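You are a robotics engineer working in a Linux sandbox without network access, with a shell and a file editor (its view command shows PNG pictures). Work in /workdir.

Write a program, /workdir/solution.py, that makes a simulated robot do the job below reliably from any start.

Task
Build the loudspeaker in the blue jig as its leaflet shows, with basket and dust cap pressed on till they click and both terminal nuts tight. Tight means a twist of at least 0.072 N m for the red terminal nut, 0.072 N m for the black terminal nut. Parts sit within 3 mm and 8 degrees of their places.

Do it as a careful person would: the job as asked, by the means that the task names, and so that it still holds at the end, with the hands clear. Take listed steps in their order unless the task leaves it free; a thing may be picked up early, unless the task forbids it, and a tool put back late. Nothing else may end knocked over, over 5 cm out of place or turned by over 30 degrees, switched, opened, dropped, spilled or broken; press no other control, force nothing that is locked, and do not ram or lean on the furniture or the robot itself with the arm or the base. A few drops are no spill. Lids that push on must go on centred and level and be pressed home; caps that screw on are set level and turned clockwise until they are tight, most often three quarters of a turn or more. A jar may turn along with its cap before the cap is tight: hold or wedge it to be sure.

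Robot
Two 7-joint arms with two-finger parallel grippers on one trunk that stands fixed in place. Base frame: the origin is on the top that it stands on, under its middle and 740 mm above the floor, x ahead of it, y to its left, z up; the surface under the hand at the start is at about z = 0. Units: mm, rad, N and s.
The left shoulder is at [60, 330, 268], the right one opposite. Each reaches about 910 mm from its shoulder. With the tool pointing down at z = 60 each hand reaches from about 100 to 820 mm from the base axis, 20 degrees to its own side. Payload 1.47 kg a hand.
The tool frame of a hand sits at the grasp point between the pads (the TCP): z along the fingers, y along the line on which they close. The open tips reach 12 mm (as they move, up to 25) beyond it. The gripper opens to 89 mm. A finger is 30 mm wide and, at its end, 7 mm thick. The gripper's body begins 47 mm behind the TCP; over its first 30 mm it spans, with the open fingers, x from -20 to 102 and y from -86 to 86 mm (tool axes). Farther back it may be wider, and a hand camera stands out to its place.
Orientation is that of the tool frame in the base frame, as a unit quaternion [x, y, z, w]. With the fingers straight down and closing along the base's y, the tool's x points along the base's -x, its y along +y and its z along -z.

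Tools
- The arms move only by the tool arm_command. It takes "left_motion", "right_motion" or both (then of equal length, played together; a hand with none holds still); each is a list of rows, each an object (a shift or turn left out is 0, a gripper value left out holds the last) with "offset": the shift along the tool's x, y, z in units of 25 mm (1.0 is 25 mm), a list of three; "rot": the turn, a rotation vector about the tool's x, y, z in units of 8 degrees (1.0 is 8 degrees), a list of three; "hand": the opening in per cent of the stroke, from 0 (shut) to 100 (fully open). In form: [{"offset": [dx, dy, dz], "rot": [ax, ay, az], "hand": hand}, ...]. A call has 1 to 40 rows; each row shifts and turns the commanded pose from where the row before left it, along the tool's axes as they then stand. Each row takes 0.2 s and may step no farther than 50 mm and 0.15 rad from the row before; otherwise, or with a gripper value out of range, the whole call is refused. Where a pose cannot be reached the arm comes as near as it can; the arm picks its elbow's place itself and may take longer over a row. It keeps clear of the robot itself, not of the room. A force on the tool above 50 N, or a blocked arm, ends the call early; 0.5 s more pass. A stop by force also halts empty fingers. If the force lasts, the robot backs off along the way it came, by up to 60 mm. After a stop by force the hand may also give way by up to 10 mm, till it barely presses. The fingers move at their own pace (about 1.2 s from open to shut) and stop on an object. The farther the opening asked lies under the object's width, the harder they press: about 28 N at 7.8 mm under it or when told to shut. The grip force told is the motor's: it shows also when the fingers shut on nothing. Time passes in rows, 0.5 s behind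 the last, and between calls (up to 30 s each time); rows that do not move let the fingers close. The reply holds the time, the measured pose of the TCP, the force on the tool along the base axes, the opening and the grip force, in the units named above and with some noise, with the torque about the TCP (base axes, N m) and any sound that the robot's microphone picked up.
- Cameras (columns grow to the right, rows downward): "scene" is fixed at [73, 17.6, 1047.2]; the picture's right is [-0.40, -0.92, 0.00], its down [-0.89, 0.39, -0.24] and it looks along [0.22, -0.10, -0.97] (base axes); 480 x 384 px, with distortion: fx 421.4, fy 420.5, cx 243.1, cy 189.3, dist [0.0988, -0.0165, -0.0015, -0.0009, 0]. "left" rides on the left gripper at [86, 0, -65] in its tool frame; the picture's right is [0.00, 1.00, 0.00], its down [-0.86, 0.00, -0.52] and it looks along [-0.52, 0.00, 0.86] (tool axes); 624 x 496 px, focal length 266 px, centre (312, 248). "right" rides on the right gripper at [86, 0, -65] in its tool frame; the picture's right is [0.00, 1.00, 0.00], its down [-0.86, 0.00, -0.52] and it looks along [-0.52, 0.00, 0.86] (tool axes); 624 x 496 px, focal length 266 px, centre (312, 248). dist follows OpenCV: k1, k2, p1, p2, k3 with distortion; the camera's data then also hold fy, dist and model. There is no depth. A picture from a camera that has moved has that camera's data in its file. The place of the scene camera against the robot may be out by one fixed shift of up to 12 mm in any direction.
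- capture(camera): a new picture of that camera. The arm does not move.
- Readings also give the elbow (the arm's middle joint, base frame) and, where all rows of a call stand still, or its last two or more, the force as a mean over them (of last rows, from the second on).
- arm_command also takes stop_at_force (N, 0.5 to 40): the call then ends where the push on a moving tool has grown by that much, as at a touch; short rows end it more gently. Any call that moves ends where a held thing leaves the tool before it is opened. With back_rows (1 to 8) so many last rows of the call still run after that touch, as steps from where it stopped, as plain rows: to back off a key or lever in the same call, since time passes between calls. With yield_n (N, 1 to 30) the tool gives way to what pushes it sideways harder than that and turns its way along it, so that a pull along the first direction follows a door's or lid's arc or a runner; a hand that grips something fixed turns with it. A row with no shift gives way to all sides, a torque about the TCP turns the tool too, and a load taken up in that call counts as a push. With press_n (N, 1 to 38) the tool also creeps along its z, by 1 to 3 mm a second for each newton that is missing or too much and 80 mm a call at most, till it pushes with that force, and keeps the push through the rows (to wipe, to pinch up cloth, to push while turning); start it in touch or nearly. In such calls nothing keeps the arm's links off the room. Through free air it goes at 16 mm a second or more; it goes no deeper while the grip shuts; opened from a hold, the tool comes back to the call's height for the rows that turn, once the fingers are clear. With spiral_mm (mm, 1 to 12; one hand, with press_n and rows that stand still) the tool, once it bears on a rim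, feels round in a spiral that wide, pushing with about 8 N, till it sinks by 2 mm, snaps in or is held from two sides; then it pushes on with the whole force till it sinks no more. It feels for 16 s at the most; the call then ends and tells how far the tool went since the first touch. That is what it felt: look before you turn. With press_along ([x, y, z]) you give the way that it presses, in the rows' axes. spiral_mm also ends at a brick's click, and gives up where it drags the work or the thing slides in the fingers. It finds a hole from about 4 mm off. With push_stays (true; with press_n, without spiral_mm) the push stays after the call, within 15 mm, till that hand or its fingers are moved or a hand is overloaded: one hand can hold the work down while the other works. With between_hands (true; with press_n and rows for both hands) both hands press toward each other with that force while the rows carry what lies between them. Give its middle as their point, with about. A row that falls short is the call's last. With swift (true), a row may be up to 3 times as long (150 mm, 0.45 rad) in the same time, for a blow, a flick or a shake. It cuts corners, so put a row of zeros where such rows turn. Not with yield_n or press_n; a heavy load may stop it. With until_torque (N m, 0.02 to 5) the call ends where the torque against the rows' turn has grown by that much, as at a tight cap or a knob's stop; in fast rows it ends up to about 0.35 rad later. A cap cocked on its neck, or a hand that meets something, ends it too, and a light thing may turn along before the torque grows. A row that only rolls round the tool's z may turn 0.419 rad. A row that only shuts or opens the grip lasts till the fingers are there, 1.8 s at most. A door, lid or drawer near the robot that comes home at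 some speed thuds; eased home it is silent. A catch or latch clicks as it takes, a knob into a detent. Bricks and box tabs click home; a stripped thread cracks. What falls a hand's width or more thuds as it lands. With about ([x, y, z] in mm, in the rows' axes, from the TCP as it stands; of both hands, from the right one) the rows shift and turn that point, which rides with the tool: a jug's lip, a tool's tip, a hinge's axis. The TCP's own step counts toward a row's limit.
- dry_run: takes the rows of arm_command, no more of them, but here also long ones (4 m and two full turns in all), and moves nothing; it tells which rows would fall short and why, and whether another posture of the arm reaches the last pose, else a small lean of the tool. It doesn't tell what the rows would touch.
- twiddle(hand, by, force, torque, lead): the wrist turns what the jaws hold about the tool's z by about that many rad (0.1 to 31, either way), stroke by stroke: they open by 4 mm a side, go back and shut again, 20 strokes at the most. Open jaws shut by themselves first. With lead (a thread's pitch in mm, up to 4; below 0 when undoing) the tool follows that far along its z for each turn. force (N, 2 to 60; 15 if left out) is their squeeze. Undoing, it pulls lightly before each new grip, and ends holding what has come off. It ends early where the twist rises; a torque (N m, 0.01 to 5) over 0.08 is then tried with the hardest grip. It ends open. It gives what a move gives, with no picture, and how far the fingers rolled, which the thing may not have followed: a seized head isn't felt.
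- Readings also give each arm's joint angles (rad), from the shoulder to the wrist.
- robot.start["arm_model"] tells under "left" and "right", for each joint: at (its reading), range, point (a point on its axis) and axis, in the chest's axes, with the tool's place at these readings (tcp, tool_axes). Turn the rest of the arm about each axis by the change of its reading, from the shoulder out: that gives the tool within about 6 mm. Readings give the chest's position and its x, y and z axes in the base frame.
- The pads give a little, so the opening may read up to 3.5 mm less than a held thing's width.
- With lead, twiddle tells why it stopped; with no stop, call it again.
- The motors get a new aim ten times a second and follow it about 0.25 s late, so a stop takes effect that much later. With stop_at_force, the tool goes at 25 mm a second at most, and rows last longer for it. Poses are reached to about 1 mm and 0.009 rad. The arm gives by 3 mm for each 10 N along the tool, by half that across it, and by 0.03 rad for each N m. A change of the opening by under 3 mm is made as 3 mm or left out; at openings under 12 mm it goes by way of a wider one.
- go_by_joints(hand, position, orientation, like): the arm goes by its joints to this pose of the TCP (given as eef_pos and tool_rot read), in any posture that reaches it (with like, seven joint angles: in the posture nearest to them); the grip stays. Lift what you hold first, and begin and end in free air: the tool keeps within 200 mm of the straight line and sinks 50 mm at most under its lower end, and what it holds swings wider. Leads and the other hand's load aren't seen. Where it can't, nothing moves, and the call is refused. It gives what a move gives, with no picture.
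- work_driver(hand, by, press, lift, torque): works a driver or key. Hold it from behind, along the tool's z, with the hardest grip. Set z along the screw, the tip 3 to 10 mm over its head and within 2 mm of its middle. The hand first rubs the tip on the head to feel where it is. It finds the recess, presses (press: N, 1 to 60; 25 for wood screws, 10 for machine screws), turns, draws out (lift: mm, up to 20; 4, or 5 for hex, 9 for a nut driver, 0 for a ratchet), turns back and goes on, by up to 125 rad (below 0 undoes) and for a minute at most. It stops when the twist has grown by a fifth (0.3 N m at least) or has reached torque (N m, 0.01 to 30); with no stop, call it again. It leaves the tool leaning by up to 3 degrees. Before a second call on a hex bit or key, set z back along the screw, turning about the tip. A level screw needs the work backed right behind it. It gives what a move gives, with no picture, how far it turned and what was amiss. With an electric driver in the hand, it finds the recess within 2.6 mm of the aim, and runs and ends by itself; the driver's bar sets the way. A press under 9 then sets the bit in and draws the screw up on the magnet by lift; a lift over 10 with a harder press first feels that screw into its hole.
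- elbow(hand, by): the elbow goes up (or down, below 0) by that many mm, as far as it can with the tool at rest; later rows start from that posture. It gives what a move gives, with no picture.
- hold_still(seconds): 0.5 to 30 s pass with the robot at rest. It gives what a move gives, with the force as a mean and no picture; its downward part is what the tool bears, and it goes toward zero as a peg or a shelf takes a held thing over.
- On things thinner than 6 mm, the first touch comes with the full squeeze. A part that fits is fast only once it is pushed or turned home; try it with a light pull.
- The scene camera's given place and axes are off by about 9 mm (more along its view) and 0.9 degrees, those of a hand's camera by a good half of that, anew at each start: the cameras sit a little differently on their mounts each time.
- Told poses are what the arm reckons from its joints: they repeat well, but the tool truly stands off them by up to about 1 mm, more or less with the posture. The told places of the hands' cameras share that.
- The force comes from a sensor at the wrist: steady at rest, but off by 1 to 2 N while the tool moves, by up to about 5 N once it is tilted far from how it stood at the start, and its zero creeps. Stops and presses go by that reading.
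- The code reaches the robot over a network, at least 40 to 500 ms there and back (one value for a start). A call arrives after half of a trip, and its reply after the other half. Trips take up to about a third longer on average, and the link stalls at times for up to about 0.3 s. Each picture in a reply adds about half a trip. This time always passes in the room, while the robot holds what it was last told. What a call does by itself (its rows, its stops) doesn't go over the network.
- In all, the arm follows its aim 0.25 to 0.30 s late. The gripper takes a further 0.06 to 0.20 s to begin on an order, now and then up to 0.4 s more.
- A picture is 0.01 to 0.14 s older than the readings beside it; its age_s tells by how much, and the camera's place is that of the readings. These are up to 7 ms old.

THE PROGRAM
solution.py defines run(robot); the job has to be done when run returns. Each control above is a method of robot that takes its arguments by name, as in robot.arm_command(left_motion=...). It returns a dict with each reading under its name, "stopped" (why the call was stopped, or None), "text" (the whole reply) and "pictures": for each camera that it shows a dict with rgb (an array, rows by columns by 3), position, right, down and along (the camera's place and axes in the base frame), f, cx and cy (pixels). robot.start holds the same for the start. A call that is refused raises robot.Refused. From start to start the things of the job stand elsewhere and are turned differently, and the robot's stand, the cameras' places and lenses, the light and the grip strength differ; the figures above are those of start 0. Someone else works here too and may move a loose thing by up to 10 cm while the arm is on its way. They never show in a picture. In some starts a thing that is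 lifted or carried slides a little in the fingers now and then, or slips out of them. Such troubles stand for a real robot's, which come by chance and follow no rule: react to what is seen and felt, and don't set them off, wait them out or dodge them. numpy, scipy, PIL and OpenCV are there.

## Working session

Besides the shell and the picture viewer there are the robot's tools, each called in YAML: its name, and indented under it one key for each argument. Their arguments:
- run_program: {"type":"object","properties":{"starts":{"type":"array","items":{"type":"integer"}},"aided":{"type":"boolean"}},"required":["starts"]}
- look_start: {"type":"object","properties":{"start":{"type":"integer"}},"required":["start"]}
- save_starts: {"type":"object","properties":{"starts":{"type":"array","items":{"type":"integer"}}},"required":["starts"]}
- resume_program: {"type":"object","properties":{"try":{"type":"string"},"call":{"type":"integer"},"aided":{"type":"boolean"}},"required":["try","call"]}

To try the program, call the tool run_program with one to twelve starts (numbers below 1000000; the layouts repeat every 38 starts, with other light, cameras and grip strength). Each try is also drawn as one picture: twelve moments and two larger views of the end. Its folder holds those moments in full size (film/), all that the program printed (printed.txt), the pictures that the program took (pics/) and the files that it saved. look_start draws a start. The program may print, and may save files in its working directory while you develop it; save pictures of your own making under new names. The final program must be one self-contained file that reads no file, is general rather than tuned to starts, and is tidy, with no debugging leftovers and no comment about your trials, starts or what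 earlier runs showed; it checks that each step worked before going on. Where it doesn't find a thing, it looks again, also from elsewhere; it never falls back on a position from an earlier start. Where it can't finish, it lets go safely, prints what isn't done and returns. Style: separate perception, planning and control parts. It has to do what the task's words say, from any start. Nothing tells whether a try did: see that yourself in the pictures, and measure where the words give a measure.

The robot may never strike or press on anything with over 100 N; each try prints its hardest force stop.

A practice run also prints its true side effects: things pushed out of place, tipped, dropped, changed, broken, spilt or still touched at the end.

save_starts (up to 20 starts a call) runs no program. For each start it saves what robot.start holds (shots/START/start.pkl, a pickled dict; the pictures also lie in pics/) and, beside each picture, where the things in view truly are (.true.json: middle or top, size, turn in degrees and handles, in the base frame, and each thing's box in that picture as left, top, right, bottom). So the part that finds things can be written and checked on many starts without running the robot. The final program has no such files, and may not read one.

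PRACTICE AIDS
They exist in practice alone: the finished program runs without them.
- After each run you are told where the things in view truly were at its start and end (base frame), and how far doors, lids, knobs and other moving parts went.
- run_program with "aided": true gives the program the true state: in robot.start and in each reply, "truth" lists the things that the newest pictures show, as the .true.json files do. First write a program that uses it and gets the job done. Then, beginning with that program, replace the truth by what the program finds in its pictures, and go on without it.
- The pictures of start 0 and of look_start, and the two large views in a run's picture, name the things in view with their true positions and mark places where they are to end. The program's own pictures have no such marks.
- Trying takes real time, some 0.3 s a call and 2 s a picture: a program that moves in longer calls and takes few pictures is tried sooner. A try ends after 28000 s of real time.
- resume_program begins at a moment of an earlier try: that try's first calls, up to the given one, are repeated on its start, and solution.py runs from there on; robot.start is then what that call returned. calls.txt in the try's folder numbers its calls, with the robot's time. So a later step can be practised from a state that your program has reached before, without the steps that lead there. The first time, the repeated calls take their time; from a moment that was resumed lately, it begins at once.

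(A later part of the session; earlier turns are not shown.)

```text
Trouble: a move was refused: row 1 steps farther than a row can; nothing moved.
Trouble: a move was refused: row 1 steps farther than a row can; nothing moved.
Trouble: a move was refused: row 1 steps farther than a row can; nothing moved.
Trouble: a move was refused: row 1 steps farther than a row can; nothing moved.
Trouble: a move was refused: row 1 steps farther than a row can; nothing moved.
Trouble: a move was refused: row 1 steps farther than a row can; nothing moved.
Trouble: a move was refused: row 1 steps farther than a row can; nothing moved.
Trouble: a move was refused: row 1 steps farther than a row can; nothing moved.
Trouble: a move was refused: row 1 steps farther than a row can; nothing moved.
Trouble: a move was refused: row 1 steps farther than a row can; nothing moved.
Trouble: a move was refused: row 1 steps farther than a row can; nothing moved.
Trouble: a move was refused: row 1 steps farther than a row can; nothing moved.
Trouble: a move was refused: row 1 steps farther than a row can; nothing moved.
Trouble: a move was refused: row 1 steps farther than a row can; nothing moved.
Trouble: a move was refused: row 1 steps farther than a row can; nothing moved.
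Trouble: a move was refused: row 1 steps farther than a row can; nothing moved.
Trouble: a move was refused: row 1 steps farther than a row can; nothing moved.
Trouble: a move was refused: row 1 steps farther than a row can; nothing moved.
Trouble: a move was refused: row 1 steps farther than a row can; nothing moved.
Giving up: too many tries failed.
Not done: pole plate, copper ring, ring magnet, top plate, basket, black collar, red collar, red nut, black nut, spider, cone, dust cap, gasket segment, gasket segment, gasket segment, gasket segment
cpu 31

start 139: the program ran to its end; ended at 251 s after 200 calls; force stops 0; side effects: none; picture: runs/060_start139/film.png
truly, at the start (base frame, mm): pole plate middle [313.0, -297.0, 11.0], turned -5.0 degrees; copper ring middle [202.0, -213.0, 3.0], turned -145.0 degrees; ring magnet middle [397.0, -73.0, 6.0], turned 148.0 degrees; top plate middle [187.0, -382.0, 6.0], turned 171.0 degrees; red terminal collar middle [210.0, -660.0, 4.0], turned -47.0 degrees; black terminal collar middle [504.0, -448.0, 4.0], turned -135.0 degrees; yellow spider middle [161.0, -495.0, 4.0], turned -30.0 degrees; speaker cone middle [384.0, -436.0, 31.0], turned -23.0 degrees; gasket segment middle [296.0, -651.0, 5.0], turned -103.0 degrees; gasket segment middle [290.0, -555.0, 5.0], turned -129.0 degrees; gasket segment middle [384.0, -688.0, 5.0], turned -102.0 degrees; gasket segment middle [96.0, -628.0, 5.0], turned 109.0 degrees; speaker basket middle [451.0, -210.0, 29.0], turned -101.0 degrees; red terminal nut middle [304.0, -772.0, 6.0], turned 86.0 degrees; black terminal nut middle [211.0, -591.0, 6.0], turned 1.0 degrees; dust cap middle [397.0, -323.0, 7.0], turned -12.0 degrees
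truly, at the end (base frame, mm): pole plate middle [313.0, -297.0, 11.0], turned -5.0 degrees; copper ring middle [202.0, -213.0, 3.0], turned -145.0 degrees; ring magnet middle [397.0, -73.0, 6.0], turned 148.0 degrees; top plate middle [187.0, -382.0, 6.0], turned 171.0 degrees; red terminal collar middle [210.0, -660.0, 4.0], turned -47.0 degrees; black terminal collar middle [504.0, -448.0, 4.0], turned -135.0 degrees; yellow spider middle [161.0, -495.0, 4.0], turned -30.0 degrees; speaker cone middle [384.0, -436.0, 31.0], turned -23.0 degrees; gasket segment middle [296.0, -651.0, 5.0], turned -103.0 degrees; gasket segment middle [290.0, -555.0, 5.0], turned -129.0 degrees; gasket segment middle [384.0, -688.0, 5.0], turned -102.0 degrees; gasket segment middle [96.0, -628.0, 5.0], turned 109.0 degrees; speaker basket middle [451.0, -210.0, 29.0], turned -101.0 degrees; red terminal nut middle [304.0, -772.0, 6.0], turned 86.0 degrees; black terminal nut middle [211.0, -591.0, 6.0], turned 1.0 degrees; dust cap middle [397.0, -323.0, 7.0], turned -12.0 degrees
Trouble: a move was refused: row 1 steps farther than a row can; nothing moved.
Trouble: a move was refused: row 1 steps farther than a row can; nothing moved.
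Trouble: a move was refused: row 1 steps farther than a row can; nothing moved.
Trouble: a move was refused: row 1 steps farther than a row can; nothing moved.
Trouble: a move was refused: row 1 steps farther than a row can; nothing moved.
Trouble: a move was refused: row 1 steps farther than a row can; nothing moved.
Trouble: a move was refused: row 1 steps farther than a row can; nothing moved.
Trouble: a move was refused: row 1 steps farther than a row can; nothing moved.
Trouble: a move was refused: row 1 steps farther than a row can; nothing moved.
Trouble: a move was refused: row 1 steps farther than a row can; nothing moved.
Trouble: a move was refused: row 1 steps farther than a row can; nothing moved.
Trouble: a move was refused: row 1 steps farther than a row can; nothing moved.
Trouble: a move was refused: row 1 steps farther than a row can; nothing moved.
Trouble: a move was refused: row 1 steps farther than a row can; nothing moved.
Trouble: a move was refused: row 1 steps farther than a row can; nothing moved.
Trouble: a move was refused: row 1 steps farther than a row can; nothing moved.
Trouble: a move was refused: row 1 steps farther than a row can; nothing moved.
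Trouble: a move was refused: row 1 steps farther than a row can; nothing moved.
Trouble: a move was refused: row 1 steps farther than a row can; nothing moved.
Trouble: a move was refused: row 1 steps farther than a row can; nothing moved.
Trouble: a move was refused: row 1 steps farther than a row can; nothing moved.
Trouble: a move was refused: row 1 steps farther than a row can; nothing moved.
Trouble: a move was refused: row 1 steps farther than a row can; nothing moved.
Trouble: a move was refused: row 1 steps farther than a row can; nothing moved.
Trouble: a move was refused: row 1 steps farther than a row can; nothing moved.
Giving up: too many tries failed.
Not done: pole plate, copper ring, ring magnet, top plate, basket, black collar, red collar, red nut, black nut, spider, cone, dust cap, gasket segment, gasket segment, gasket segment, gasket segment
cpu 47

start 140: the program ran to its end; ended at 184 s after 182 calls; force stops 0; side effects: none; picture: runs/060_start140/film.png
truly, at the start (base frame, mm): pole plate middle [93.0, -157.0, 11.0], turned 43.0 degrees; copper ring middle [304.0, 2.0, 3.0], turned 121.0 degrees; ring magnet middle [226.0, -83.0, 6.0], turned -54.0 degrees; top plate middle [172.0, -258.0, 6.0], turned 166.0 degrees; red terminal collar middle [509.0, -118.0, 4.0], turned -97.0 degrees; black terminal collar middle [367.0, -329.0, 4.0], turned -116.0 degrees; yellow spider middle [434.0, -81.0, 4.0], turned -61.0 degrees; speaker cone middle [401.0, -164.0, 25.0], turned 54.0 degrees; gasket segment middle [261.0, -274.0, 5.0], turned -45.0 degrees; gasket segment middle [349.0, -407.0, 5.0], turned 80.0 degrees; gasket segment middle [161.0, -349.0, 5.0], turned 73.0 degrees; gasket segment middle [406.0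, -495.0, 5.0], turned 74.0 degrees; speaker basket middle [499.0, 83.0, 29.0], turned 115.0 degrees; red terminal nut middle [464.0, -319.0, 6.0], turned -166.0 degrees; black terminal nut middle [330.0, -527.0, 6.0], turned -139.0 degrees; dust cap middle [234.0, -463.0, 7.0], turned 72.0 degrees
truly, at the end (base frame, mm): pole plate middle [93.0, -157.0, 11.0], turned 43.0 degrees; copper ring middle [304.0, 2.0, 3.0], turned 121.0 degrees; ring magnet middle [226.0, -83.0, 6.0], turned -54.0 degrees; top plate middle [172.0, -258.0, 6.0], turned 166.0 degrees; red terminal collar middle [509.0, -118.0, 4.0], turned -97.0 degrees; black terminal collar middle [367.0, -329.0, 4.0], turned -116.0 degrees; yellow spider middle [434.0, -81.0, 4.0], turned -61.0 degrees; speaker cone middle [401.0, -164.0, 25.0], turned 54.0 degrees; gasket segment middle [261.0, -274.0, 5.0], turned -45.0 degrees; gasket segment middle [349.0, -407.0, 5.0], turned 80.0 degrees; gasket segment middle [161.0, -349.0, 5.0], turned 73.0 degrees; gasket segment middle [406.0, -495.0, 5.0], turned 74.0 degrees; speaker basket middle [499.0, 83.0, 29.0], turned 115.0 degrees; red terminal nut middle [464.0, -319.0, 6.0], turned -166.0 degrees; black terminal nut middle [330.0, -527.0, 6.0], turned -139.0 degrees; dust cap middle [234.0, -463.0, 7.0], turned 72.0 degrees
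Trouble: a move was refused: row 1 steps farther than a row can; nothing moved.
Trouble: a move was refused: row 1 steps farther than a row can; nothing moved.
Trouble: a move was refused: row 1 steps farther than a row can; nothing moved.
Trouble: a move was refused: row 1 steps farther than a row can; nothing moved.
Trouble: a move was refused: row 1 steps farther than a row can; nothing moved.
Trouble: a move was refused: row 1 steps farther than a row can; nothing moved.
Trouble: a move was refused: row 1 steps farther than a row can; nothing moved.
Trouble: a move was refused: row 1 steps farther than a row can; nothing moved.
Trouble: a move was refused: row 1 steps farther than a row can; nothing moved.
Trouble: a move was refused: row 1 steps farther than a row can; nothing moved.
Trouble: a move was refused: row 1 steps farther than a row can; nothing moved.
Trouble: a move was refused: row 1 steps farther than a row can; nothing moved.
Trouble: a move was refused: row 1 steps farther than a row can; nothing moved.
Trouble: a move was refused: row 1 steps farther than a row can; nothing moved.
Trouble: a move was refused: row 1 steps farther than a row can; nothing moved.
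Trouble: a move was refused: row 1 steps farther than a row can; nothing moved.
Trouble: a move was refused: row 1 steps farther than a row can; nothing moved.
Trouble: a move was refused: row 1 steps farther than a row can; nothing moved.
Trouble: a move was refused: row 1 steps farther than a row can; nothing moved.
Trouble: a move was refused: row 1 steps farther than a row can; nothing moved.
Trouble: a move was refused: row 1 steps farther than a row can; nothing moved.
Trouble: a move was refused: row 1 steps farther than a row can; nothing moved.
Trouble: a move was refused: row 1 steps farther than a row can; nothing moved.
Trouble: a move was refused: row 1 steps farther than a row can; nothing moved.
Trouble: a move was refused: row 1 steps farther than a row can; nothing moved.
Giving up: too many tries failed.
Not done: pole plate, copper ring, ring magnet, top plate, basket, black collar, red collar, red nut, black nut, spider, cone, dust cap, gasket segment, gasket segment, gasket segment, gasket segment
cpu 31

start 141: the program ran to its end; ended at 198 s after 186 calls; force stops 0; side effects: none; picture: runs/060_start141/film.png
truly, at the start (base frame, mm): pole plate middle [321.0, 67.0, 11.0], turned 166.0 degrees; copper ring middle [401.0, -41.0, 3.0], turned 140.0 degrees; ring magnet middle [323.0, 233.0, 6.0], turned 167.0 degrees; top plate middle [172.0, 107.0, 6.0], turned 67.0 degrees; red terminal collar middle [315.0, -405.0, 4.0], turned -107.0 degrees; speaker cone middle [205.0, -308.0, 24.0], turned 139.0 degrees; gasket segment middle [365.0, -284.0, 5.0], turned -20.0 degrees; gasket segment middle [456.0, -263.0, 5.0], turned -113.0 degrees; gasket segment middle [391.0, -366.0, 5.0], turned 6.0 degrees; gasket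 segment middle [506.0, -445.0, 5.0], turned 3.0 degrees; speaker basket middle [457.0, 87.0, 29.0], turned -95.0 degrees; red terminal nut middle [257.0, -3.0, 6.0], turned -67.0 degrees; black terminal nut middle [226.0, -182.0, 6.0], turned 180.0 degrees; dust cap middle [481.0, -114.0, 7.0], turned 138.0 degrees; loudspeaker leaflet middle [639.0, -135.0, 133.0], turned -90.0 degrees; cone stand middle [490.0, -380.0, 12.0], turned -90.0 degrees
truly, at the end (base frame, mm): pole plate middle [321.0, 67.0, 11.0], turned 166.0 degrees; copper ring middle [401.0, -41.0, 3.0], turned 140.0 degrees; ring magnet middle [323.0, 233.0, 6.0], turned 167.0 degrees; top plate middle [172.0, 107.0, 6.0], turned 67.0 degrees; red terminal collar middle [315.0, -405.0, 4.0], turned -107.0 degrees; black terminal collar middle [150.0, -157.0, 4.0], turned 73.0 degrees; yellow spider middle [147.0, -95.0, 4.0], turned -20.0 degrees; speaker cone middle [205.0, -308.0, 24.0], turned 139.0 degrees; gasket segment middle [365.0, -284.0, 5.0], turned -20.0 degrees; gasket segment middle [456.0, -263.0, 5.0], turned -113.0 degrees; gasket segment middle [391.0, -366.0, 5.0], turned 6.0 degrees; gasket segment middle [506.0, -445.0, 5.0], turned 3.0 degrees; speaker basket middle [457.0, 87.0, 29.0], turned -95.0 degrees; red terminal nut middle [257.0, -3.0, 6.0], turned -67.0 degrees; black terminal nut middle [226.0, -182.0, 6.0], turned 180.0 degrees; dust cap middle [481.0, -114.0, 7.0], turned 138.0 degrees
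Trouble: a move was refused: row 1 steps farther than a row can; nothing moved.
Trouble: a move was refused: row 1 steps farther than a row can; nothing moved.
Trouble: a move was refused: row 1 steps farther than a row can; nothing moved.
Trouble: a move was refused: row 1 steps farther than a row can; nothing moved.
Trouble: a move was refused: row 1 steps farther than a row can; nothing moved.
Trouble: a move was refused: row 1 steps farther than a row can; nothing moved.
Trouble: a move was refused: row 1 steps farther than a row can; nothing moved.
Trouble: a move was refused: row 1 steps farther than a row can; nothing moved.
Trouble: a move was refused: row 1 steps farther than a row can; nothing moved.
Trouble: a move was refused: row 1 steps farther than a row can; nothing moved.
Trouble: a move was refused: row 1 steps farther than a row can; nothing moved.
Trouble: a move was refused: row 1 steps farther than a row can; nothing moved.
Trouble: a move was refused: row 1 steps farther than a row can; nothing moved.
Trouble: a move was refused: row 1 steps farther than a row can; nothing moved.
Trouble: a move was refused: row 1 steps farther than a row can; nothing moved.
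Trouble: a move was refused: row 1 steps farther than a row can; nothing moved.
Trouble: a move was refused: row 1 steps farther than a row can; nothing moved.
Trouble: a move was refused: row 1 steps farther than a row can; nothing moved.
Trouble: a move was refused: row 1 steps farther than a row can; nothing moved.
Trouble: a move was refused: row 1 steps farther than a row can; nothing moved.
Trouble: a move was refused: row 1 steps farther than a row can; nothing moved.
Trouble: a move was refused: row 1 steps farther than a row can; nothing moved.
Trouble: a move was refused: row 1 steps farther than a row can; nothing moved.
Trouble: a move was refused: row 1 steps farther than a row can; nothing moved.
Trouble: a move was refused: row 1 steps farther than a row can; nothing moved.
Giving up: too many tries failed.
Not done: pole plate, copper ring, ring magnet, top plate, basket, black collar, red collar, red nut, black nut, spider, cone, dust cap, gasket segment, gasket segment, gasket segment, gasket segment
cpu 32

start 142: the program ran to its end; ended at 196 s after 191 calls; force stops 0; side effects: none; picture: runs/060_start142/film.png
truly, at the start (base frame, mm): pole plate middle [221.0, 208.0, 11.0], turned 63.0 degrees; copper ring middle [244.0, 116.0, 3.0], turned 34.0 degrees; ring magnet middle [446.0, 140.0, 6.0], turned 157.0 degrees; top plate middle [163.0, -49.0, 6.0], turned 118.0 degrees; red terminal collar middle [474.0, -164.0, 4.0], turned 64.0 degrees; black terminal collar middle [317.0, 39.0, 4.0], turned 39.0 degrees; yellow spider middle [356.0, -253.0, 4.0], turned -94.0 degrees; speaker cone middle [254.0, -382.0, 24.0], turned -35.0 degrees; gasket segment middle [166.0, -157.0, 5.0], turned -167.0 degrees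; gasket segment middle [615.0, -456.0, 5.0], turned 171.0 degrees; gasket segment middle [405.0, -436.0, 5.0], turned -82.0 degrees; gasket segment middle [257.0, -300.0, 5.0], turned 133.0 degrees; speaker basket middle [426.0, -12.0, 29.0], turned -3.0 degrees; red terminal nut middle [249.0, -84.0, 6.0], turned -119.0 degrees; black terminal nut middle [618.0, -374.0, 6.0], turned 99.0 degrees; dust cap middle [250.0, -137.0, 7.0], turned 67.0 degrees
truly, at the end (base frame, mm): pole plate middle [221.0, 208.0, 11.0], turned 63.0 degrees; copper ring middle [244.0, 116.0, 3.0], turned 34.0 degrees; ring magnet middle [446.0, 140.0, 6.0], turned 157.0 degrees; top plate middle [163.0, -49.0, 6.0], turned 118.0 degrees; red terminal collar middle [474.0, -164.0, 4.0], turned 64.0 degrees; black terminal collar middle [317.0, 39.0, 4.0], turned 39.0 degrees; yellow spider middle [356.0, -253.0, 4.0], turned -94.0 degrees; speaker cone middle [254.0, -382.0, 24.0], turned -35.0 degrees; gasket segment middle [166.0, -157.0, 5.0], turned -167.0 degrees; gasket segment middle [615.0, -456.0, 5.0], turned 171.0 degrees; gasket segment middle [405.0, -436.0, 5.0], turned -82.0 degrees; gasket segment middle [257.0, -300.0, 5.0], turned 133.0 degrees; speaker basket middle [426.0, -12.0, 29.0], turned -3.0 degrees; red terminal nut middle [249.0, -84.0, 6.0], turned -119.0 degrees; dust cap middle [250.0, -137.0, 7.0], turned 67.0 degrees; loudspeaker leaflet middle [631.0, -104.0, 133.0], turned -92.0 degrees
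Trouble: a move was refused: row 1 steps farther than a row can; nothing moved.
Trouble: a move was refused: row 1 steps farther than a row can; nothing moved.
Trouble: a move was refused: row 1 steps farther than a row can; nothing moved.
Trouble: a move was refused: row 1 steps farther than a row can; nothing moved.
Trouble: a move was refused: row 1 steps farther than a row can; nothing moved.
Trouble: a move was refused: row 1 steps farther than a row can; nothing moved.
Trouble: a move was refused: row 1 steps farther than a row can; nothing moved.
Trouble: a move was refused: row 1 steps farther than a row can; nothing moved.
Trouble: a move was refused: row 1 steps farther than a row can; nothing moved.
Trouble: a move was refused: row 1 steps farther than a row can; nothing moved.
Trouble: a move was refused: row 1 steps farther than a row can; nothing moved.
Trouble: a move was refused: row 1 steps farther than a row can; nothing moved.
Trouble: a move was refused: row 1 steps farther than a row can; nothing moved.
Trouble: a move was refused: row 1 steps farther than a row can; nothing moved.
Trouble: a move was refused: row 1 steps farther than a row can; nothing moved.
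Trouble: a move was refused: row 1 steps farther than a row can; nothing moved.
Trouble: a move was refused: row 1 steps farther than a row can; nothing moved.
Trouble: a move was refused: row 1 steps farther than a row can; nothing moved.
Trouble: a move was refused: row 1 steps farther than a row can; nothing moved.
Trouble: a move was refused: row 1 steps farther than a row can; nothing moved.
Trouble: a move was refused: row 1 steps farther than a row can; nothing moved.
Trouble: a move was refused: row 1 steps farther than a row can; nothing moved.
Trouble: a move was refused: row 1 steps farther than a row can; nothing moved.
Trouble: a move was refused: row 1 steps farther than a row can; nothing moved.
Trouble: a move was refused: row 1 steps farther than a row can; nothing moved.
Giving up: too many tries failed.
Not done: pole plate, copper ring, ring magnet, top plate, basket, black collar, red collar, red nut, black nut, spider, cone, dust cap, gasket segment, gasket segment, gasket segment, gasket segment
cpu 31

start 143: the program ran to its end; ended at 234 s after 185 calls; force stops 0; side effects: none; picture: runs/060_start143/film.png
truly, at the start (base frame, mm): pole plate middle [400.0, -120.0, 11.0], turned -112.0 degrees; copper ring middle [326.0, -98.0, 3.0], turned 13.0 degrees; ring magnet middle [185.0, 82.0, 6.0], turned 7.0 degrees; top plate middle [248.0, -106.0, 6.0], turned -177.0 degrees; red terminal collar middle [426.0, -404.0, 4.0], turned -120.0 degrees; black terminal collar middle [329.0, -464.0, 4.0], turned 141.0 degrees; yellow spider middle [412.0, -321.0, 4.0], turned -163.0 degrees; speaker cone middle [386.0, -367.0, 25.0], turned -80.0 degrees; gasket segment middle [207.0, -401.0, 5.0], turned 74.0 degrees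; gasket segment middle [188.0, -296.0, 5.0], turned 86.0 degrees; gasket segment middle [477.0, -553.0, 5.0], turned -170.0 degrees; gasket segment middle [117.0, -449.0, 5.0], turned 40.0 degrees; speaker basket middle [451.0, 73.0, 29.0], turned 176.0 degrees; black terminal nut middle [507.0, -310.0, 6.0], turned 170.0 degrees; dust cap middle [272.0, -413.0, 7.0], turned 62.0 degrees; cone stand middle [490.0, -480.0, 12.0], turned -90.0 degrees
truly, at the end (base frame, mm): pole plate middle [400.0, -120.0, 11.0], turned -112.0 degrees; copper ring middle [326.0, -98.0, 3.0], turned 13.0 degrees; ring magnet middle [185.0, 82.0, 6.0], turned 7.0 degrees; top plate middle [248.0, -106.0, 6.0], turned -177.0 degrees; red terminal collar middle [426.0, -404.0, 4.0], turned -120.0 degrees; black terminal collar middle [329.0, -464.0, 4.0], turned 141.0 degrees; yellow spider middle [412.0, -321.0, 4.0], turned -163.0 degrees; speaker cone middle [386.0, -367.0, 25.0], turned -80.0 degrees; gasket segment middle [207.0, -401.0, 5.0], turned 74.0 degrees; gasket segment middle [188.0, -296.0, 5.0], turned 86.0 degrees; gasket segment middle [477.0, -553.0, 5.0], turned -170.0 degrees; gasket segment middle [117.0, -449.0, 5.0], turned 40.0 degrees; speaker basket middle [451.0, 73.0, 29.0], turned 176.0 degrees; red terminal nut middle [144.0, -208.0, 6.0], turned -34.0 degrees; black terminal nut middle [507.0, -310.0, 6.0], turned 170.0 degrees; dust cap middle [272.0, -413.0, 7.0], turned 62.0 degrees
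Trouble: a move was refused: row 1 steps farther than a row can; nothing moved.
Trouble: a move was refused: row 1 steps farther than a row can; nothing moved.
Trouble: a move was refused: row 1 steps farther than a row can; nothing moved.
Trouble: a move was refused: row 1 steps farther than a row can; nothing moved.
Trouble: a move was refused: row 1 steps farther than a row can; nothing moved.
Trouble: a move was refused: row 1 steps farther than a row can; nothing moved.
Trouble: a move was refused: row 1 steps farther than a row can; nothing moved.
Trouble: a move was refused: row 1 steps farther than a row can; nothing moved.
Trouble: a move was refused: row 1 steps farther than a row can; nothing moved.
Trouble: a move was refused: row 1 steps farther than a row can; nothing moved.
Trouble: a move was refused: row 1 steps farther than a row can; nothing moved.
Trouble: a move was refused: row 1 steps farther than a row can; nothing moved.
Trouble: a move was refused: row 1 steps farther than a row can; nothing moved.
Trouble: a move was refused: row 1 steps farther than a row can; nothing moved.
Trouble: a move was refused: row 1 steps farther than a row can; nothing moved.
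Trouble: a move was refused: row 1 steps farther than a row can; nothing moved.
Trouble: a move was refused: row 1 steps farther than a row can; nothing moved.
Trouble: a move was refused: row 1 steps farther than a row can; nothing moved.
Trouble: a move was refused: row 1 steps farther than a row can; nothing moved.
Trouble: a move was refused: row 1 steps farther than a row can; nothing moved.
Trouble: a move was refused: row 1 steps farther than a row can; nothing moved.
Trouble: a move was refused: row 1 steps farther than a row can; nothing moved.
Trouble: a move was refused: row 1 steps farther than a row can; nothing moved.
Trouble: a move was refused: row 1 steps farther than a row can; nothing moved.
Trouble: a move was refused: row 1 steps farther than a row can; nothing moved.
Giving up: too many tries failed.
Not done: pole plate, copper ring, ring magnet, top plate, basket, black collar, red collar, red nut, black nut, spider, cone, dust cap, gasket segment, gasket segment, gasket segment, gasket segment
cpu 29

start 144: the program ran to its end; ended at 220 s after 186 calls; force stops 0; side effects: none; picture: runs/060_start144/film.png
truly, at the start (base frame, mm): pole plate middle [218.0, -15.0, 11.0], turned -7.0 degrees; copper ring middle [166.0, -274.0, 3.0], turned -91.0 degrees; ring magnet middle [238.0, 100.0, 6.0], turned -107.0 degrees; top plate middle [218.0, 206.0, 6.0], turned -45.0 degrees; red terminal collar middle [59.0, -157.0, 4.0], turned -74.0 degrees; black terminal collar middle [96.0, -97.0, 4.0], turned -6.0 degrees; yellow spider middle [277.0, -379.0, 4.0], turned 96.0 degrees; speaker cone middle [478.0, -420.0, 24.0], turned -83.0 degrees; gasket segment middle [383.0, -463.0, 5.0], turned -142.0 degrees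; gasket segment middle [-23.0, -183.0, 5.0], turned -48.0 degrees; gasket segment middle [385.0, -212.0, 5.0], turned 84.0 degrees; speaker basket middle [367.0, 95.0, 29.0], turned -90.0 degrees; red terminal nut middle [320.0, -31.0, 6.0], turned 60.0 degrees; black terminal nut middle [231.0, -285.0, 6.0], turned -149.0 degrees; dust cap middle [272.0, -228.0, 7.0], turned 52.0 degrees; loudspeaker leaflet middle [539.0, -135.0, 133.0], turned -90.0 degrees
truly, at the end (base frame, mm): pole plate middle [218.0, -15.0, 11.0], turned -7.0 degrees; copper ring middle [166.0, -274.0, 3.0], turned -91.0 degrees; ring magnet middle [238.0, 100.0, 6.0], turned -107.0 degrees; top plate middle [218.0, 206.0, 6.0], turned -45.0 degrees; red terminal collar middle [59.0, -157.0, 4.0], turned -74.0 degrees; black terminal collar middle [96.0, -97.0, 4.0], turned -6.0 degrees; yellow spider middle [277.0, -379.0, 4.0], turned 96.0 degrees; speaker cone middle [478.0, -420.0, 24.0], turned -83.0 degrees; gasket segment middle [150.0, -402.0, 5.0], turned 3.0 degrees; gasket segment middle [383.0, -463.0, 5.0], turned -142.0 degrees; gasket segment middle [-23.0, -183.0, 5.0], turned -48.0 degrees; gasket segment middle [385.0, -212.0, 5.0], turned 84.0 degrees; speaker basket middle [367.0, 95.0, 29.0], turned -90.0 degrees; red terminal nut middle [320.0, -31.0, 6.0], turned 60.0 degrees; black terminal nut middle [231.0, -285.0, 6.0], turned -149.0 degrees; dust cap middle [272.0, -228.0, 7.0], turned 52.0 degrees
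Trouble: a move was refused: row 1 steps farther than a row can; nothing moved.
Trouble: a move was refused: row 1 steps farther than a row can; nothing moved.
Trouble: a move was refused: row 1 steps farther than a row can; nothing moved.
Trouble: a move was refused: row 1 steps farther than a row can; nothing moved.
Trouble: a move was refused: row 1 steps farther than a row can; nothing moved.
Trouble: a move was refused: row 1 steps farther than a row can; nothing moved.
Trouble: a move was refused: row 1 steps farther than a row can; nothing moved.
Trouble: a move was refused: row 1 steps farther than a row can; nothing moved.
Trouble: a move was refused: row 1 steps farther than a row can; nothing moved.
Trouble: a move was refused: row 1 steps farther than a row can; nothing moved.
Trouble: a move was refused: row 1 steps farther than a row can; nothing moved.
Trouble: a move was refused: row 1 steps farther than a row can; nothing moved.
Trouble: a move was refused: row 1 steps farther than a row can; nothing moved.
Trouble: a move was refused: row 1 steps farther than a row can; nothing moved.
Trouble: a move was refused: row 1 steps farther than a row can; nothing moved.
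Trouble: a move was refused: row 1 steps farther than a row can; nothing moved.
Trouble: a move was refused: row 1 steps farther than a row can; nothing moved.
Trouble: a move was refused: row 1 steps farther than a row can; nothing moved.
Trouble: a move was refused: row 1 steps farther than a row can; nothing moved.
Trouble: a move was refused: row 1 steps farther than a row can; nothing moved.
Trouble: a move was refused: row 1 steps farther than a row can; nothing moved.
Trouble: a move was refused: row 1 steps farther than a row can; nothing moved.
Trouble: a move was refused: row 1 steps farther than a row can; nothing moved.
Trouble: a move was refused: row 1 steps farther than a row can; nothing moved.
Trouble: a move was refused: row 1 steps farther than a row can; nothing moved.
Giving up: too many tries failed.
Not done: pole plate, copper ring, ring magnet, top plate, basket, black collar, red collar, red nut, black nut, spider, cone, dust cap, gasket segment, gasket segment, gasket segment, gasket segment
cpu 33

start 145: the program ran to its end; ended at 215 s after 184 calls; force stops 0; side effects: none; picture: runs/060_start145/film.png
truly, at the start (base frame, mm): pole plate middle [126.0, -105.0, 11.0], turned 8.0 degrees; copper ring middle [358.0, -36.0, 3.0], turned -26.0 degrees; ring magnet middle [215.0, 171.0, 6.0], turned -110.0 degrees; top plate middle [239.0, -22.0, 6.0], turned -157.0 degrees; red terminal collar middle [233.0, -347.0, 4.0], turned -141.0 degrees; black terminal collar middle [348.0, -153.0, 4.0], turned -138.0 degrees; yellow spider middle [311.0, -249.0, 4.0], turned 160.0 degrees; speaker cone middle [314.0, -432.0, 24.0], turned 73.0 degrees; gasket segment middle [389.0, -232.0, 5.0], turned -78.0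 degrees; gasket segment middle [113.0, -207.0, 5.0], turned 99.0 degrees; gasket segment middle [398.0, -462.0, 5.0], turned -152.0 degrees; gasket segment middle [158.0, -419.0, 5.0], turned -93.0 degrees; speaker basket middle [367.0, 95.0, 29.0], turned -90.0 degrees; red terminal nut middle [162.0, -306.0, 6.0], turned -163.0 degrees; black terminal nut middle [2.0, -74.0, 6.0], turned 35.0 degrees; dust cap middle [196.0, -252.0, 7.0], turned 67.0 degrees
truly, at the end (base frame, mm): pole plate middle [126.0, -105.0, 11.0], turned 8.0 degrees; copper ring middle [358.0, -36.0, 3.0], turned -26.0 degrees; ring magnet middle [215.0, 171.0, 6.0], turned -110.0 degrees; top plate middle [239.0, -22.0, 6.0], turned -157.0 degrees; red terminal collar middle [233.0, -347.0, 4.0], turned -141.0 degrees; black terminal collar middle [348.0, -153.0, 4.0], turned -138.0 degrees; yellow spider middle [311.0, -249.0, 4.0], turned 160.0 degrees; speaker cone middle [314.0, -432.0, 24.0], turned 73.0 degrees; gasket segment middle [389.0, -232.0, 5.0], turned -78.0 degrees; gasket segment middle [113.0, -207.0, 5.0], turned 99.0 degrees; gasket segment middle [398.0, -462.0, 5.0], turned -152.0 degrees; gasket segment middle [158.0, -419.0, 5.0], turned -93.0 degrees; speaker basket middle [367.0, 95.0, 29.0], turned -90.0 degrees; red terminal nut middle [162.0, -306.0, 6.0], turned -163.0 degrees; black terminal nut middle [2.0, -74.0, 6.0], turned 35.0 degrees; dust cap middle [196.0, -252.0, 7.0], turned 67.0 degrees
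Trouble: a move was refused: row 1 steps farther than a row can; nothing moved.
Trouble: a move was refused: row 1 steps farther than a row can; nothing moved.
Trouble: a move was refused: row 1 steps farther than a row can; nothing moved.
Trouble: a move was refused: row 1 steps farther than a row can; nothing moved.
Trouble: a move was refused: row 1 steps farther than a row can; nothing moved.
Trouble: a move was refused: row 1 steps farther than a row can; nothing moved.
Trouble: a move was refused: row 1 steps farther than a row can; nothing moved.
Trouble: a move was refused: row 1 steps farther than a row can; nothing moved.
Trouble: a move was refused: row 1 steps farther than a row can; nothing moved.
Trouble: a move was refused: row 1 steps farther than a row can; nothing moved.
Trouble: a move was refused: row 1 steps farther than a row can; nothing moved.
Trouble: a move was refused: row 1 steps farther than a row can; nothing moved.
Trouble: a move was refused: row 1 steps farther than a row can; nothing moved.
Trouble: a move was refused: row 1 steps farther than a row can; nothing moved.
Trouble: a move was refused: row 1 steps farther than a row can; nothing moved.
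Trouble: a move was refused: row 1 steps farther than a row can; nothing moved.
Trouble: a move was refused: row 1 steps farther than a row can; nothing moved.
Trouble: a move was refused: row 1 steps farther than a row can; nothing moved.
Trouble: a move was refused: row 1 steps farther than a row can; nothing moved.
Trouble: a move was refused: row 1 steps farther than a row can; nothing moved.
Trouble: a move was refused: row 1 steps farther than a row can; nothing moved.
Trouble: a move was refused: row 1 steps farther than a row can; nothing moved.
Trouble: a move was refused: row 1 steps farther than a row can; nothing moved.
Trouble: a move was refused: row 1 steps farther than a row can; nothing moved.
Trouble: a move was refused: row 1 steps farther than a row can; nothing moved.
Giving up: too many tries failed.
Not done: pole plate, copper ring, ring magnet, top plate, basket, black collar, red collar, red nut, black nut, spider, cone, dust cap, gasket segment, gasket segment, gasket segment, gasket segment
cpu 28

start 173: the program ran to its end; ended at 222 s after 192 calls; force stops 0; side effects: none; picture: runs/060_start173/film.png
truly, at the start (base frame, mm): pole plate middle [179.0, -192.0, 11.0], turned 34.0 degrees; copper ring middle [311.0, -322.0, 3.0], turned 9.0 degrees; ring magnet middle [297.0, -22.0, 6.0], turned -114.0 degrees; top plate middle [373.0, 76.0, 6.0], turned 114.0 degrees; red terminal collar middle [368.0, -328.0, 4.0], turned 5.0 degrees; black terminal collar middle [270.0, -122.0, 4.0], turned -50.0 degrees; yellow spider middle [443.0, -393.0, 4.0], turned 101.0 degrees; speaker cone middle [395.0, -222.0, 30.0], turned -90.0 degrees; gasket segment middle [336.0, -459.0, 5.0], turned -79.0 degrees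; gasket segment middle [506.0, -291.0, 5.0], turned 74.0 degrees; gasket segment middle [204.0, -404.0, 5.0], turned -60.0 degrees; speaker basket middle [536.0, 77.0, 29.0], turned -167.0 degrees; red terminal nut middle [255.0, -308.0, 6.0], turned 106.0 degrees; black terminal nut middle [207.0, -312.0, 6.0], turned -84.0 degrees; dust cap middle [191.0, -506.0, 7.0], turned -15.0 degrees; loudspeaker leaflet middle [648.0, -252.0, 133.0], turned -90.0 degrees
truly, at the end (base frame, mm): pole plate middle [179.0, -192.0, 11.0], turned 34.0 degrees; copper ring middle [311.0, -322.0, 3.0], turned 9.0 degrees; ring magnet middle [297.0, -22.0, 6.0], turned -114.0 degrees; top plate middle [373.0, 76.0, 6.0], turned 114.0 degrees; red terminal collar middle [368.0, -328.0, 4.0], turned 5.0 degrees; black terminal collar middle [270.0, -122.0, 4.0], turned -50.0 degrees; yellow spider middle [443.0, -393.0, 4.0], turned 101.0 degrees; speaker cone middle [395.0, -222.0, 30.0], turned -90.0 degrees; gasket segment middle [336.0, -459.0, 5.0], turned -79.0 degrees; gasket segment middle [506.0, -291.0, 5.0], turned 74.0 degrees; gasket segment middle [101.0, -425.0, 5.0], turned 137.0 degrees; gasket segment middle [204.0, -404.0, 5.0], turned -60.0 degrees; speaker basket middle [536.0, 77.0, 29.0], turned -167.0 degrees; red terminal nut middle [255.0, -308.0, 6.0], turned 106.0 degrees; black terminal nut middle [207.0, -312.0, 6.0], turned -84.0 degrees; dust cap middle [191.0, -506.0, 7.0], turned -15.0 degrees
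Trouble: a move was refused: row 1 steps farther than a row can; nothing moved.
Trouble: a move was refused: row 1 steps farther than a row can; nothing moved.
Trouble: a move was refused: row 1 steps farther than a row can; nothing moved.
Trouble: a move was refused: row 1 steps farther than a row can; nothing moved.
Trouble: a move was refused: row 1 steps farther than a row can; nothing moved.
Trouble: a move was refused: row 1 steps farther than a row can; nothing moved.
Trouble: a move was refused: row 1 steps farther than a row can; nothing moved.
Trouble: a move was refused: row 1 steps farther than a row can; nothing moved.
Trouble: a move was refused: row 1 steps farther than a row can; nothing moved.
Trouble: a move was refused: row 1 steps farther than a row can; nothing moved.
Trouble: a move was refused: row 1 steps farther than a row can; nothing moved.
Trouble: a move was refused: row 1 steps farther than a row can; nothing moved.
Trouble: a move was refused: row 1 steps farther than a row can; nothing moved.
Trouble: a move was refused: row 1 steps farther than a row can; nothing moved.
Trouble: a move was refused: row 1 steps farther than a row can; nothing moved.
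Trouble: a move was refused: row 1 steps farther than a row can; nothing moved.
Trouble: a move was refused: row 1 steps farther than a row can; nothing moved.
Trouble: a move was refused: row 1 steps farther than a row can; nothing moved.
Trouble: a move was refused: row 1 steps farther than a row can; nothing moved.
Trouble: a move was refused: row 1 steps farther than a row can; nothing moved.
Trouble: a move was refused: row 1 steps farther than a row can; nothing moved.
Trouble: a move was refused: row 1 steps farther than a row can; nothing moved.
Trouble: a move was refused: row 1 steps farther than a row can; nothing moved.
Trouble: a move was refused: row 1 steps farther than a row can; nothing moved.
Trouble: a move was refused: row 1 steps farther than a row can; nothing moved.
Giving up: too many tries failed.
Not done: pole plate, copper ring, ring magnet, top plate, basket, black collar, red collar, red nut, black nut, spider, cone, dust cap, gasket segment, gasket segment, gasket segment, gasket segment
cpu 38
```

```bash
cd /workdir; grep -n "cumsum" src/*.py; cat src/h_arm.py
```

```text
src/d_finding.py:250:    return chart.low[1] + chart.CELL * np.cumsum(votes + 1e-3).argmax()
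src/h_arm.py:91:        offsets = np.diff(np.cumsum(step[:3] @ axes, 0).round(1), axis=0, prepend=0)
# ======================================================================================
# Control: the arm
# ======================================================================================

TOUCH = 5.0


class Trouble(Exception):
    """A step did not go as planned."""


class NoWay(Trouble):
    """The arm cannot get to a pose."""


class Mishap(Exception):
    """Something went wrong that another try will not mend."""


class Arm:
    """One arm and its camera. Its poses are given as the camera's pictures reckon them.

    `aim` is the pose last asked for, and `entry` is where the hand's last journey through free air ended.
    """

    def __init__(self, robot, side, scene):
        self.robot, self.side, self.reply = robot, side, robot.start
        self.planner = Planner(Chain(robot.start, side), scene)
        self.camera = Camera(robot.start['pictures'][side])
        self.bias, self.heard = np.zeros(3), ''
        self.aim = self.entry = self.pose

    def reading(self, name):
        return np.array(self.reply[f'{self.side}_{name}'], float)

    @property
    def pose(self):
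        pose = shift(*self.reading('eef_pos') + self.bias)
        pose[:3, :3] = Rotation.from_quat(self.reading('tool_rot')).as_matrix()
        return pose

    @property
    def posture(self):
        return self.reading('joint angles')

    @property
    def opening(self):
        return float(self.reading('width'))

    @property
    def hand(self):
        return Hand(self.opening, self.planner.scene.load)

    def view_in(self, reply):
        return View(reply['pictures'][self.side], self.camera, self.opening, self.reading('eef_pos'))

    def look(self):
        """Takes a picture once the arm has come to rest."""
        self.play([{}], self.aim)
        view = self.view_in(self.robot.capture(camera=self.side))
        change = (view.tool - self.pose)[:3, 3]
        self.bias, self.aim = self.bias + change, shift(*change) @ self.aim
        return view

    def bearing(self):
        """The upward force on the hand at rest."""
        self.play([{}] * 4, self.aim)
        return self.reading('contact_force')[2]

    def order(self, control, aim, **arguments):
        """Calls a control that leads to an aim (None if it is not known). Gives the reason if it was stopped."""
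        try:
            self.reply = control(**arguments)
        except self.robot.Refused as refusal:
            raise NoWay(f'a move was refused: {refusal}') from None
        self.heard += str(self.reply.get('heard', ''))
        self.aim = self.pose if aim is None or self.reply['stopped'] else aim
        return self.reply['stopped']

    def play(self, rows, aim=None, **options):
        return self.order(self.robot.arm_command, aim, **{f'{self.side}_motion': rows}, **options)

    def line(self, pose, stride=30.0, opening=None, **options):
        """Goes straight to a pose. Gives the reason if it was stopped.

        The arm takes a row's shift in tenths of a millimetre, so what is left over goes into the next row.
        """
        start, step = self.aim, step_between(self.aim, pose)
        count = min(int(max(length(step[:3]) / stride, length(step[3:]) / 7)) + 1, 40)
        axes = np.array([nudged(start, step * row / count)[:3, :3] for row in range(count)])
        offsets = np.diff(np.cumsum(step[:3] @ axes, 0).round(1), axis=0, prepend=0)
        rows = [{'offset': (offset / 25).tolist(), 'rot': (angles / count / 8).tolist()}
                for offset, angles in zip(offsets, step[3:] @ axes)]
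        if opening:
            rows[0]['hand'] = 100 * opening / FULL_OPENING
        stopped = self.play(rows, pose, **options)
        if stopped and "on the row's line" in stopped:
            way = unit(step[:3])
            self.aim = shift(*way * (way @ (self.pose - pose)[:3, 3])) @ pose
        return stopped

    def glide(self, pose, stride=30.0, **options):
        """Goes straight to a pose, where nothing should be in the way."""
        for _ in range(2):
            stopped = self.line(pose, stride, **options)
            if stopped and (self.planner.scene.load or 'left the tool' not in stopped):
                raise Trouble(stopped.split(';')[0])
            if length((self.pose - pose)[:3, 3]) < 3:
                return
            self.aim = self.pose
        raise Trouble('the hand fell short')

    def rise(self, least=0.0):
        """Lifts the hand, with what it holds, clear of whatever lies on the table."""
        self.glide(hover_over(self.aim, self.hand, UP, least), 15)

    def back_out(self):
        """Takes the hand back the way that it came in."""
        self.glide(shift(*(self.entry - self.aim)[:3, 3]) @ self.aim, 15)
        self.rise()

    def set_opening(self, opening):
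        return self.play([{'hand': float(np.clip(100 * opening / FULL_OPENING, 0, 100))}], self.aim)

    def swing(self, pose, posture):
        """Goes to a pose by the joints. An arm that is blocked on the way goes back."""
        def go(pose, posture):
            stopped = self.order(self.robot.go_by_joints, pose, hand=self.side, like=posture.tolist(),
                                 position=(pose[:3, 3] - self.bias).tolist(),
                                 orientation=Rotation.from_matrix(pose[:3, :3]).as_quat().tolist())
            self.entry = self.aim
            return stopped

        start, stopped = (self.aim, self.posture), go(pose, posture)
        if stopped and 'blocked' in stopped:
            go(*start)
            raise NoWay('the arm was blocked')
        if stopped:
            raise Trouble(stopped.split(';')[0])

    def travel(self, pose, posture=None):
        """Goes to a pose in free air, around whatever is in the way."""
        if posture is None:
            postures, found = self.planner.postures([[pose]])
            if not found[0]:
                raise NoWay('a pose is out of reach')
            posture = postures[0, 0]
        stop = None
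        for attempt in range(3):
            route = self.planner.route(self.posture, posture, self.hand, barred=stop)
            if not route:
                break
            with contextlib.suppress(NoWay):
                for stop in route:
                    self.swing(pose if stop is route[-1] else self.planner.chain.tools(stop[None])[0], stop)
                return
            if attempt == 1:
                self.glide(self.planner.sidestep(self.posture, self.hand) @ self.aim)
        raise NoWay('there is no clear way for the arm')
```

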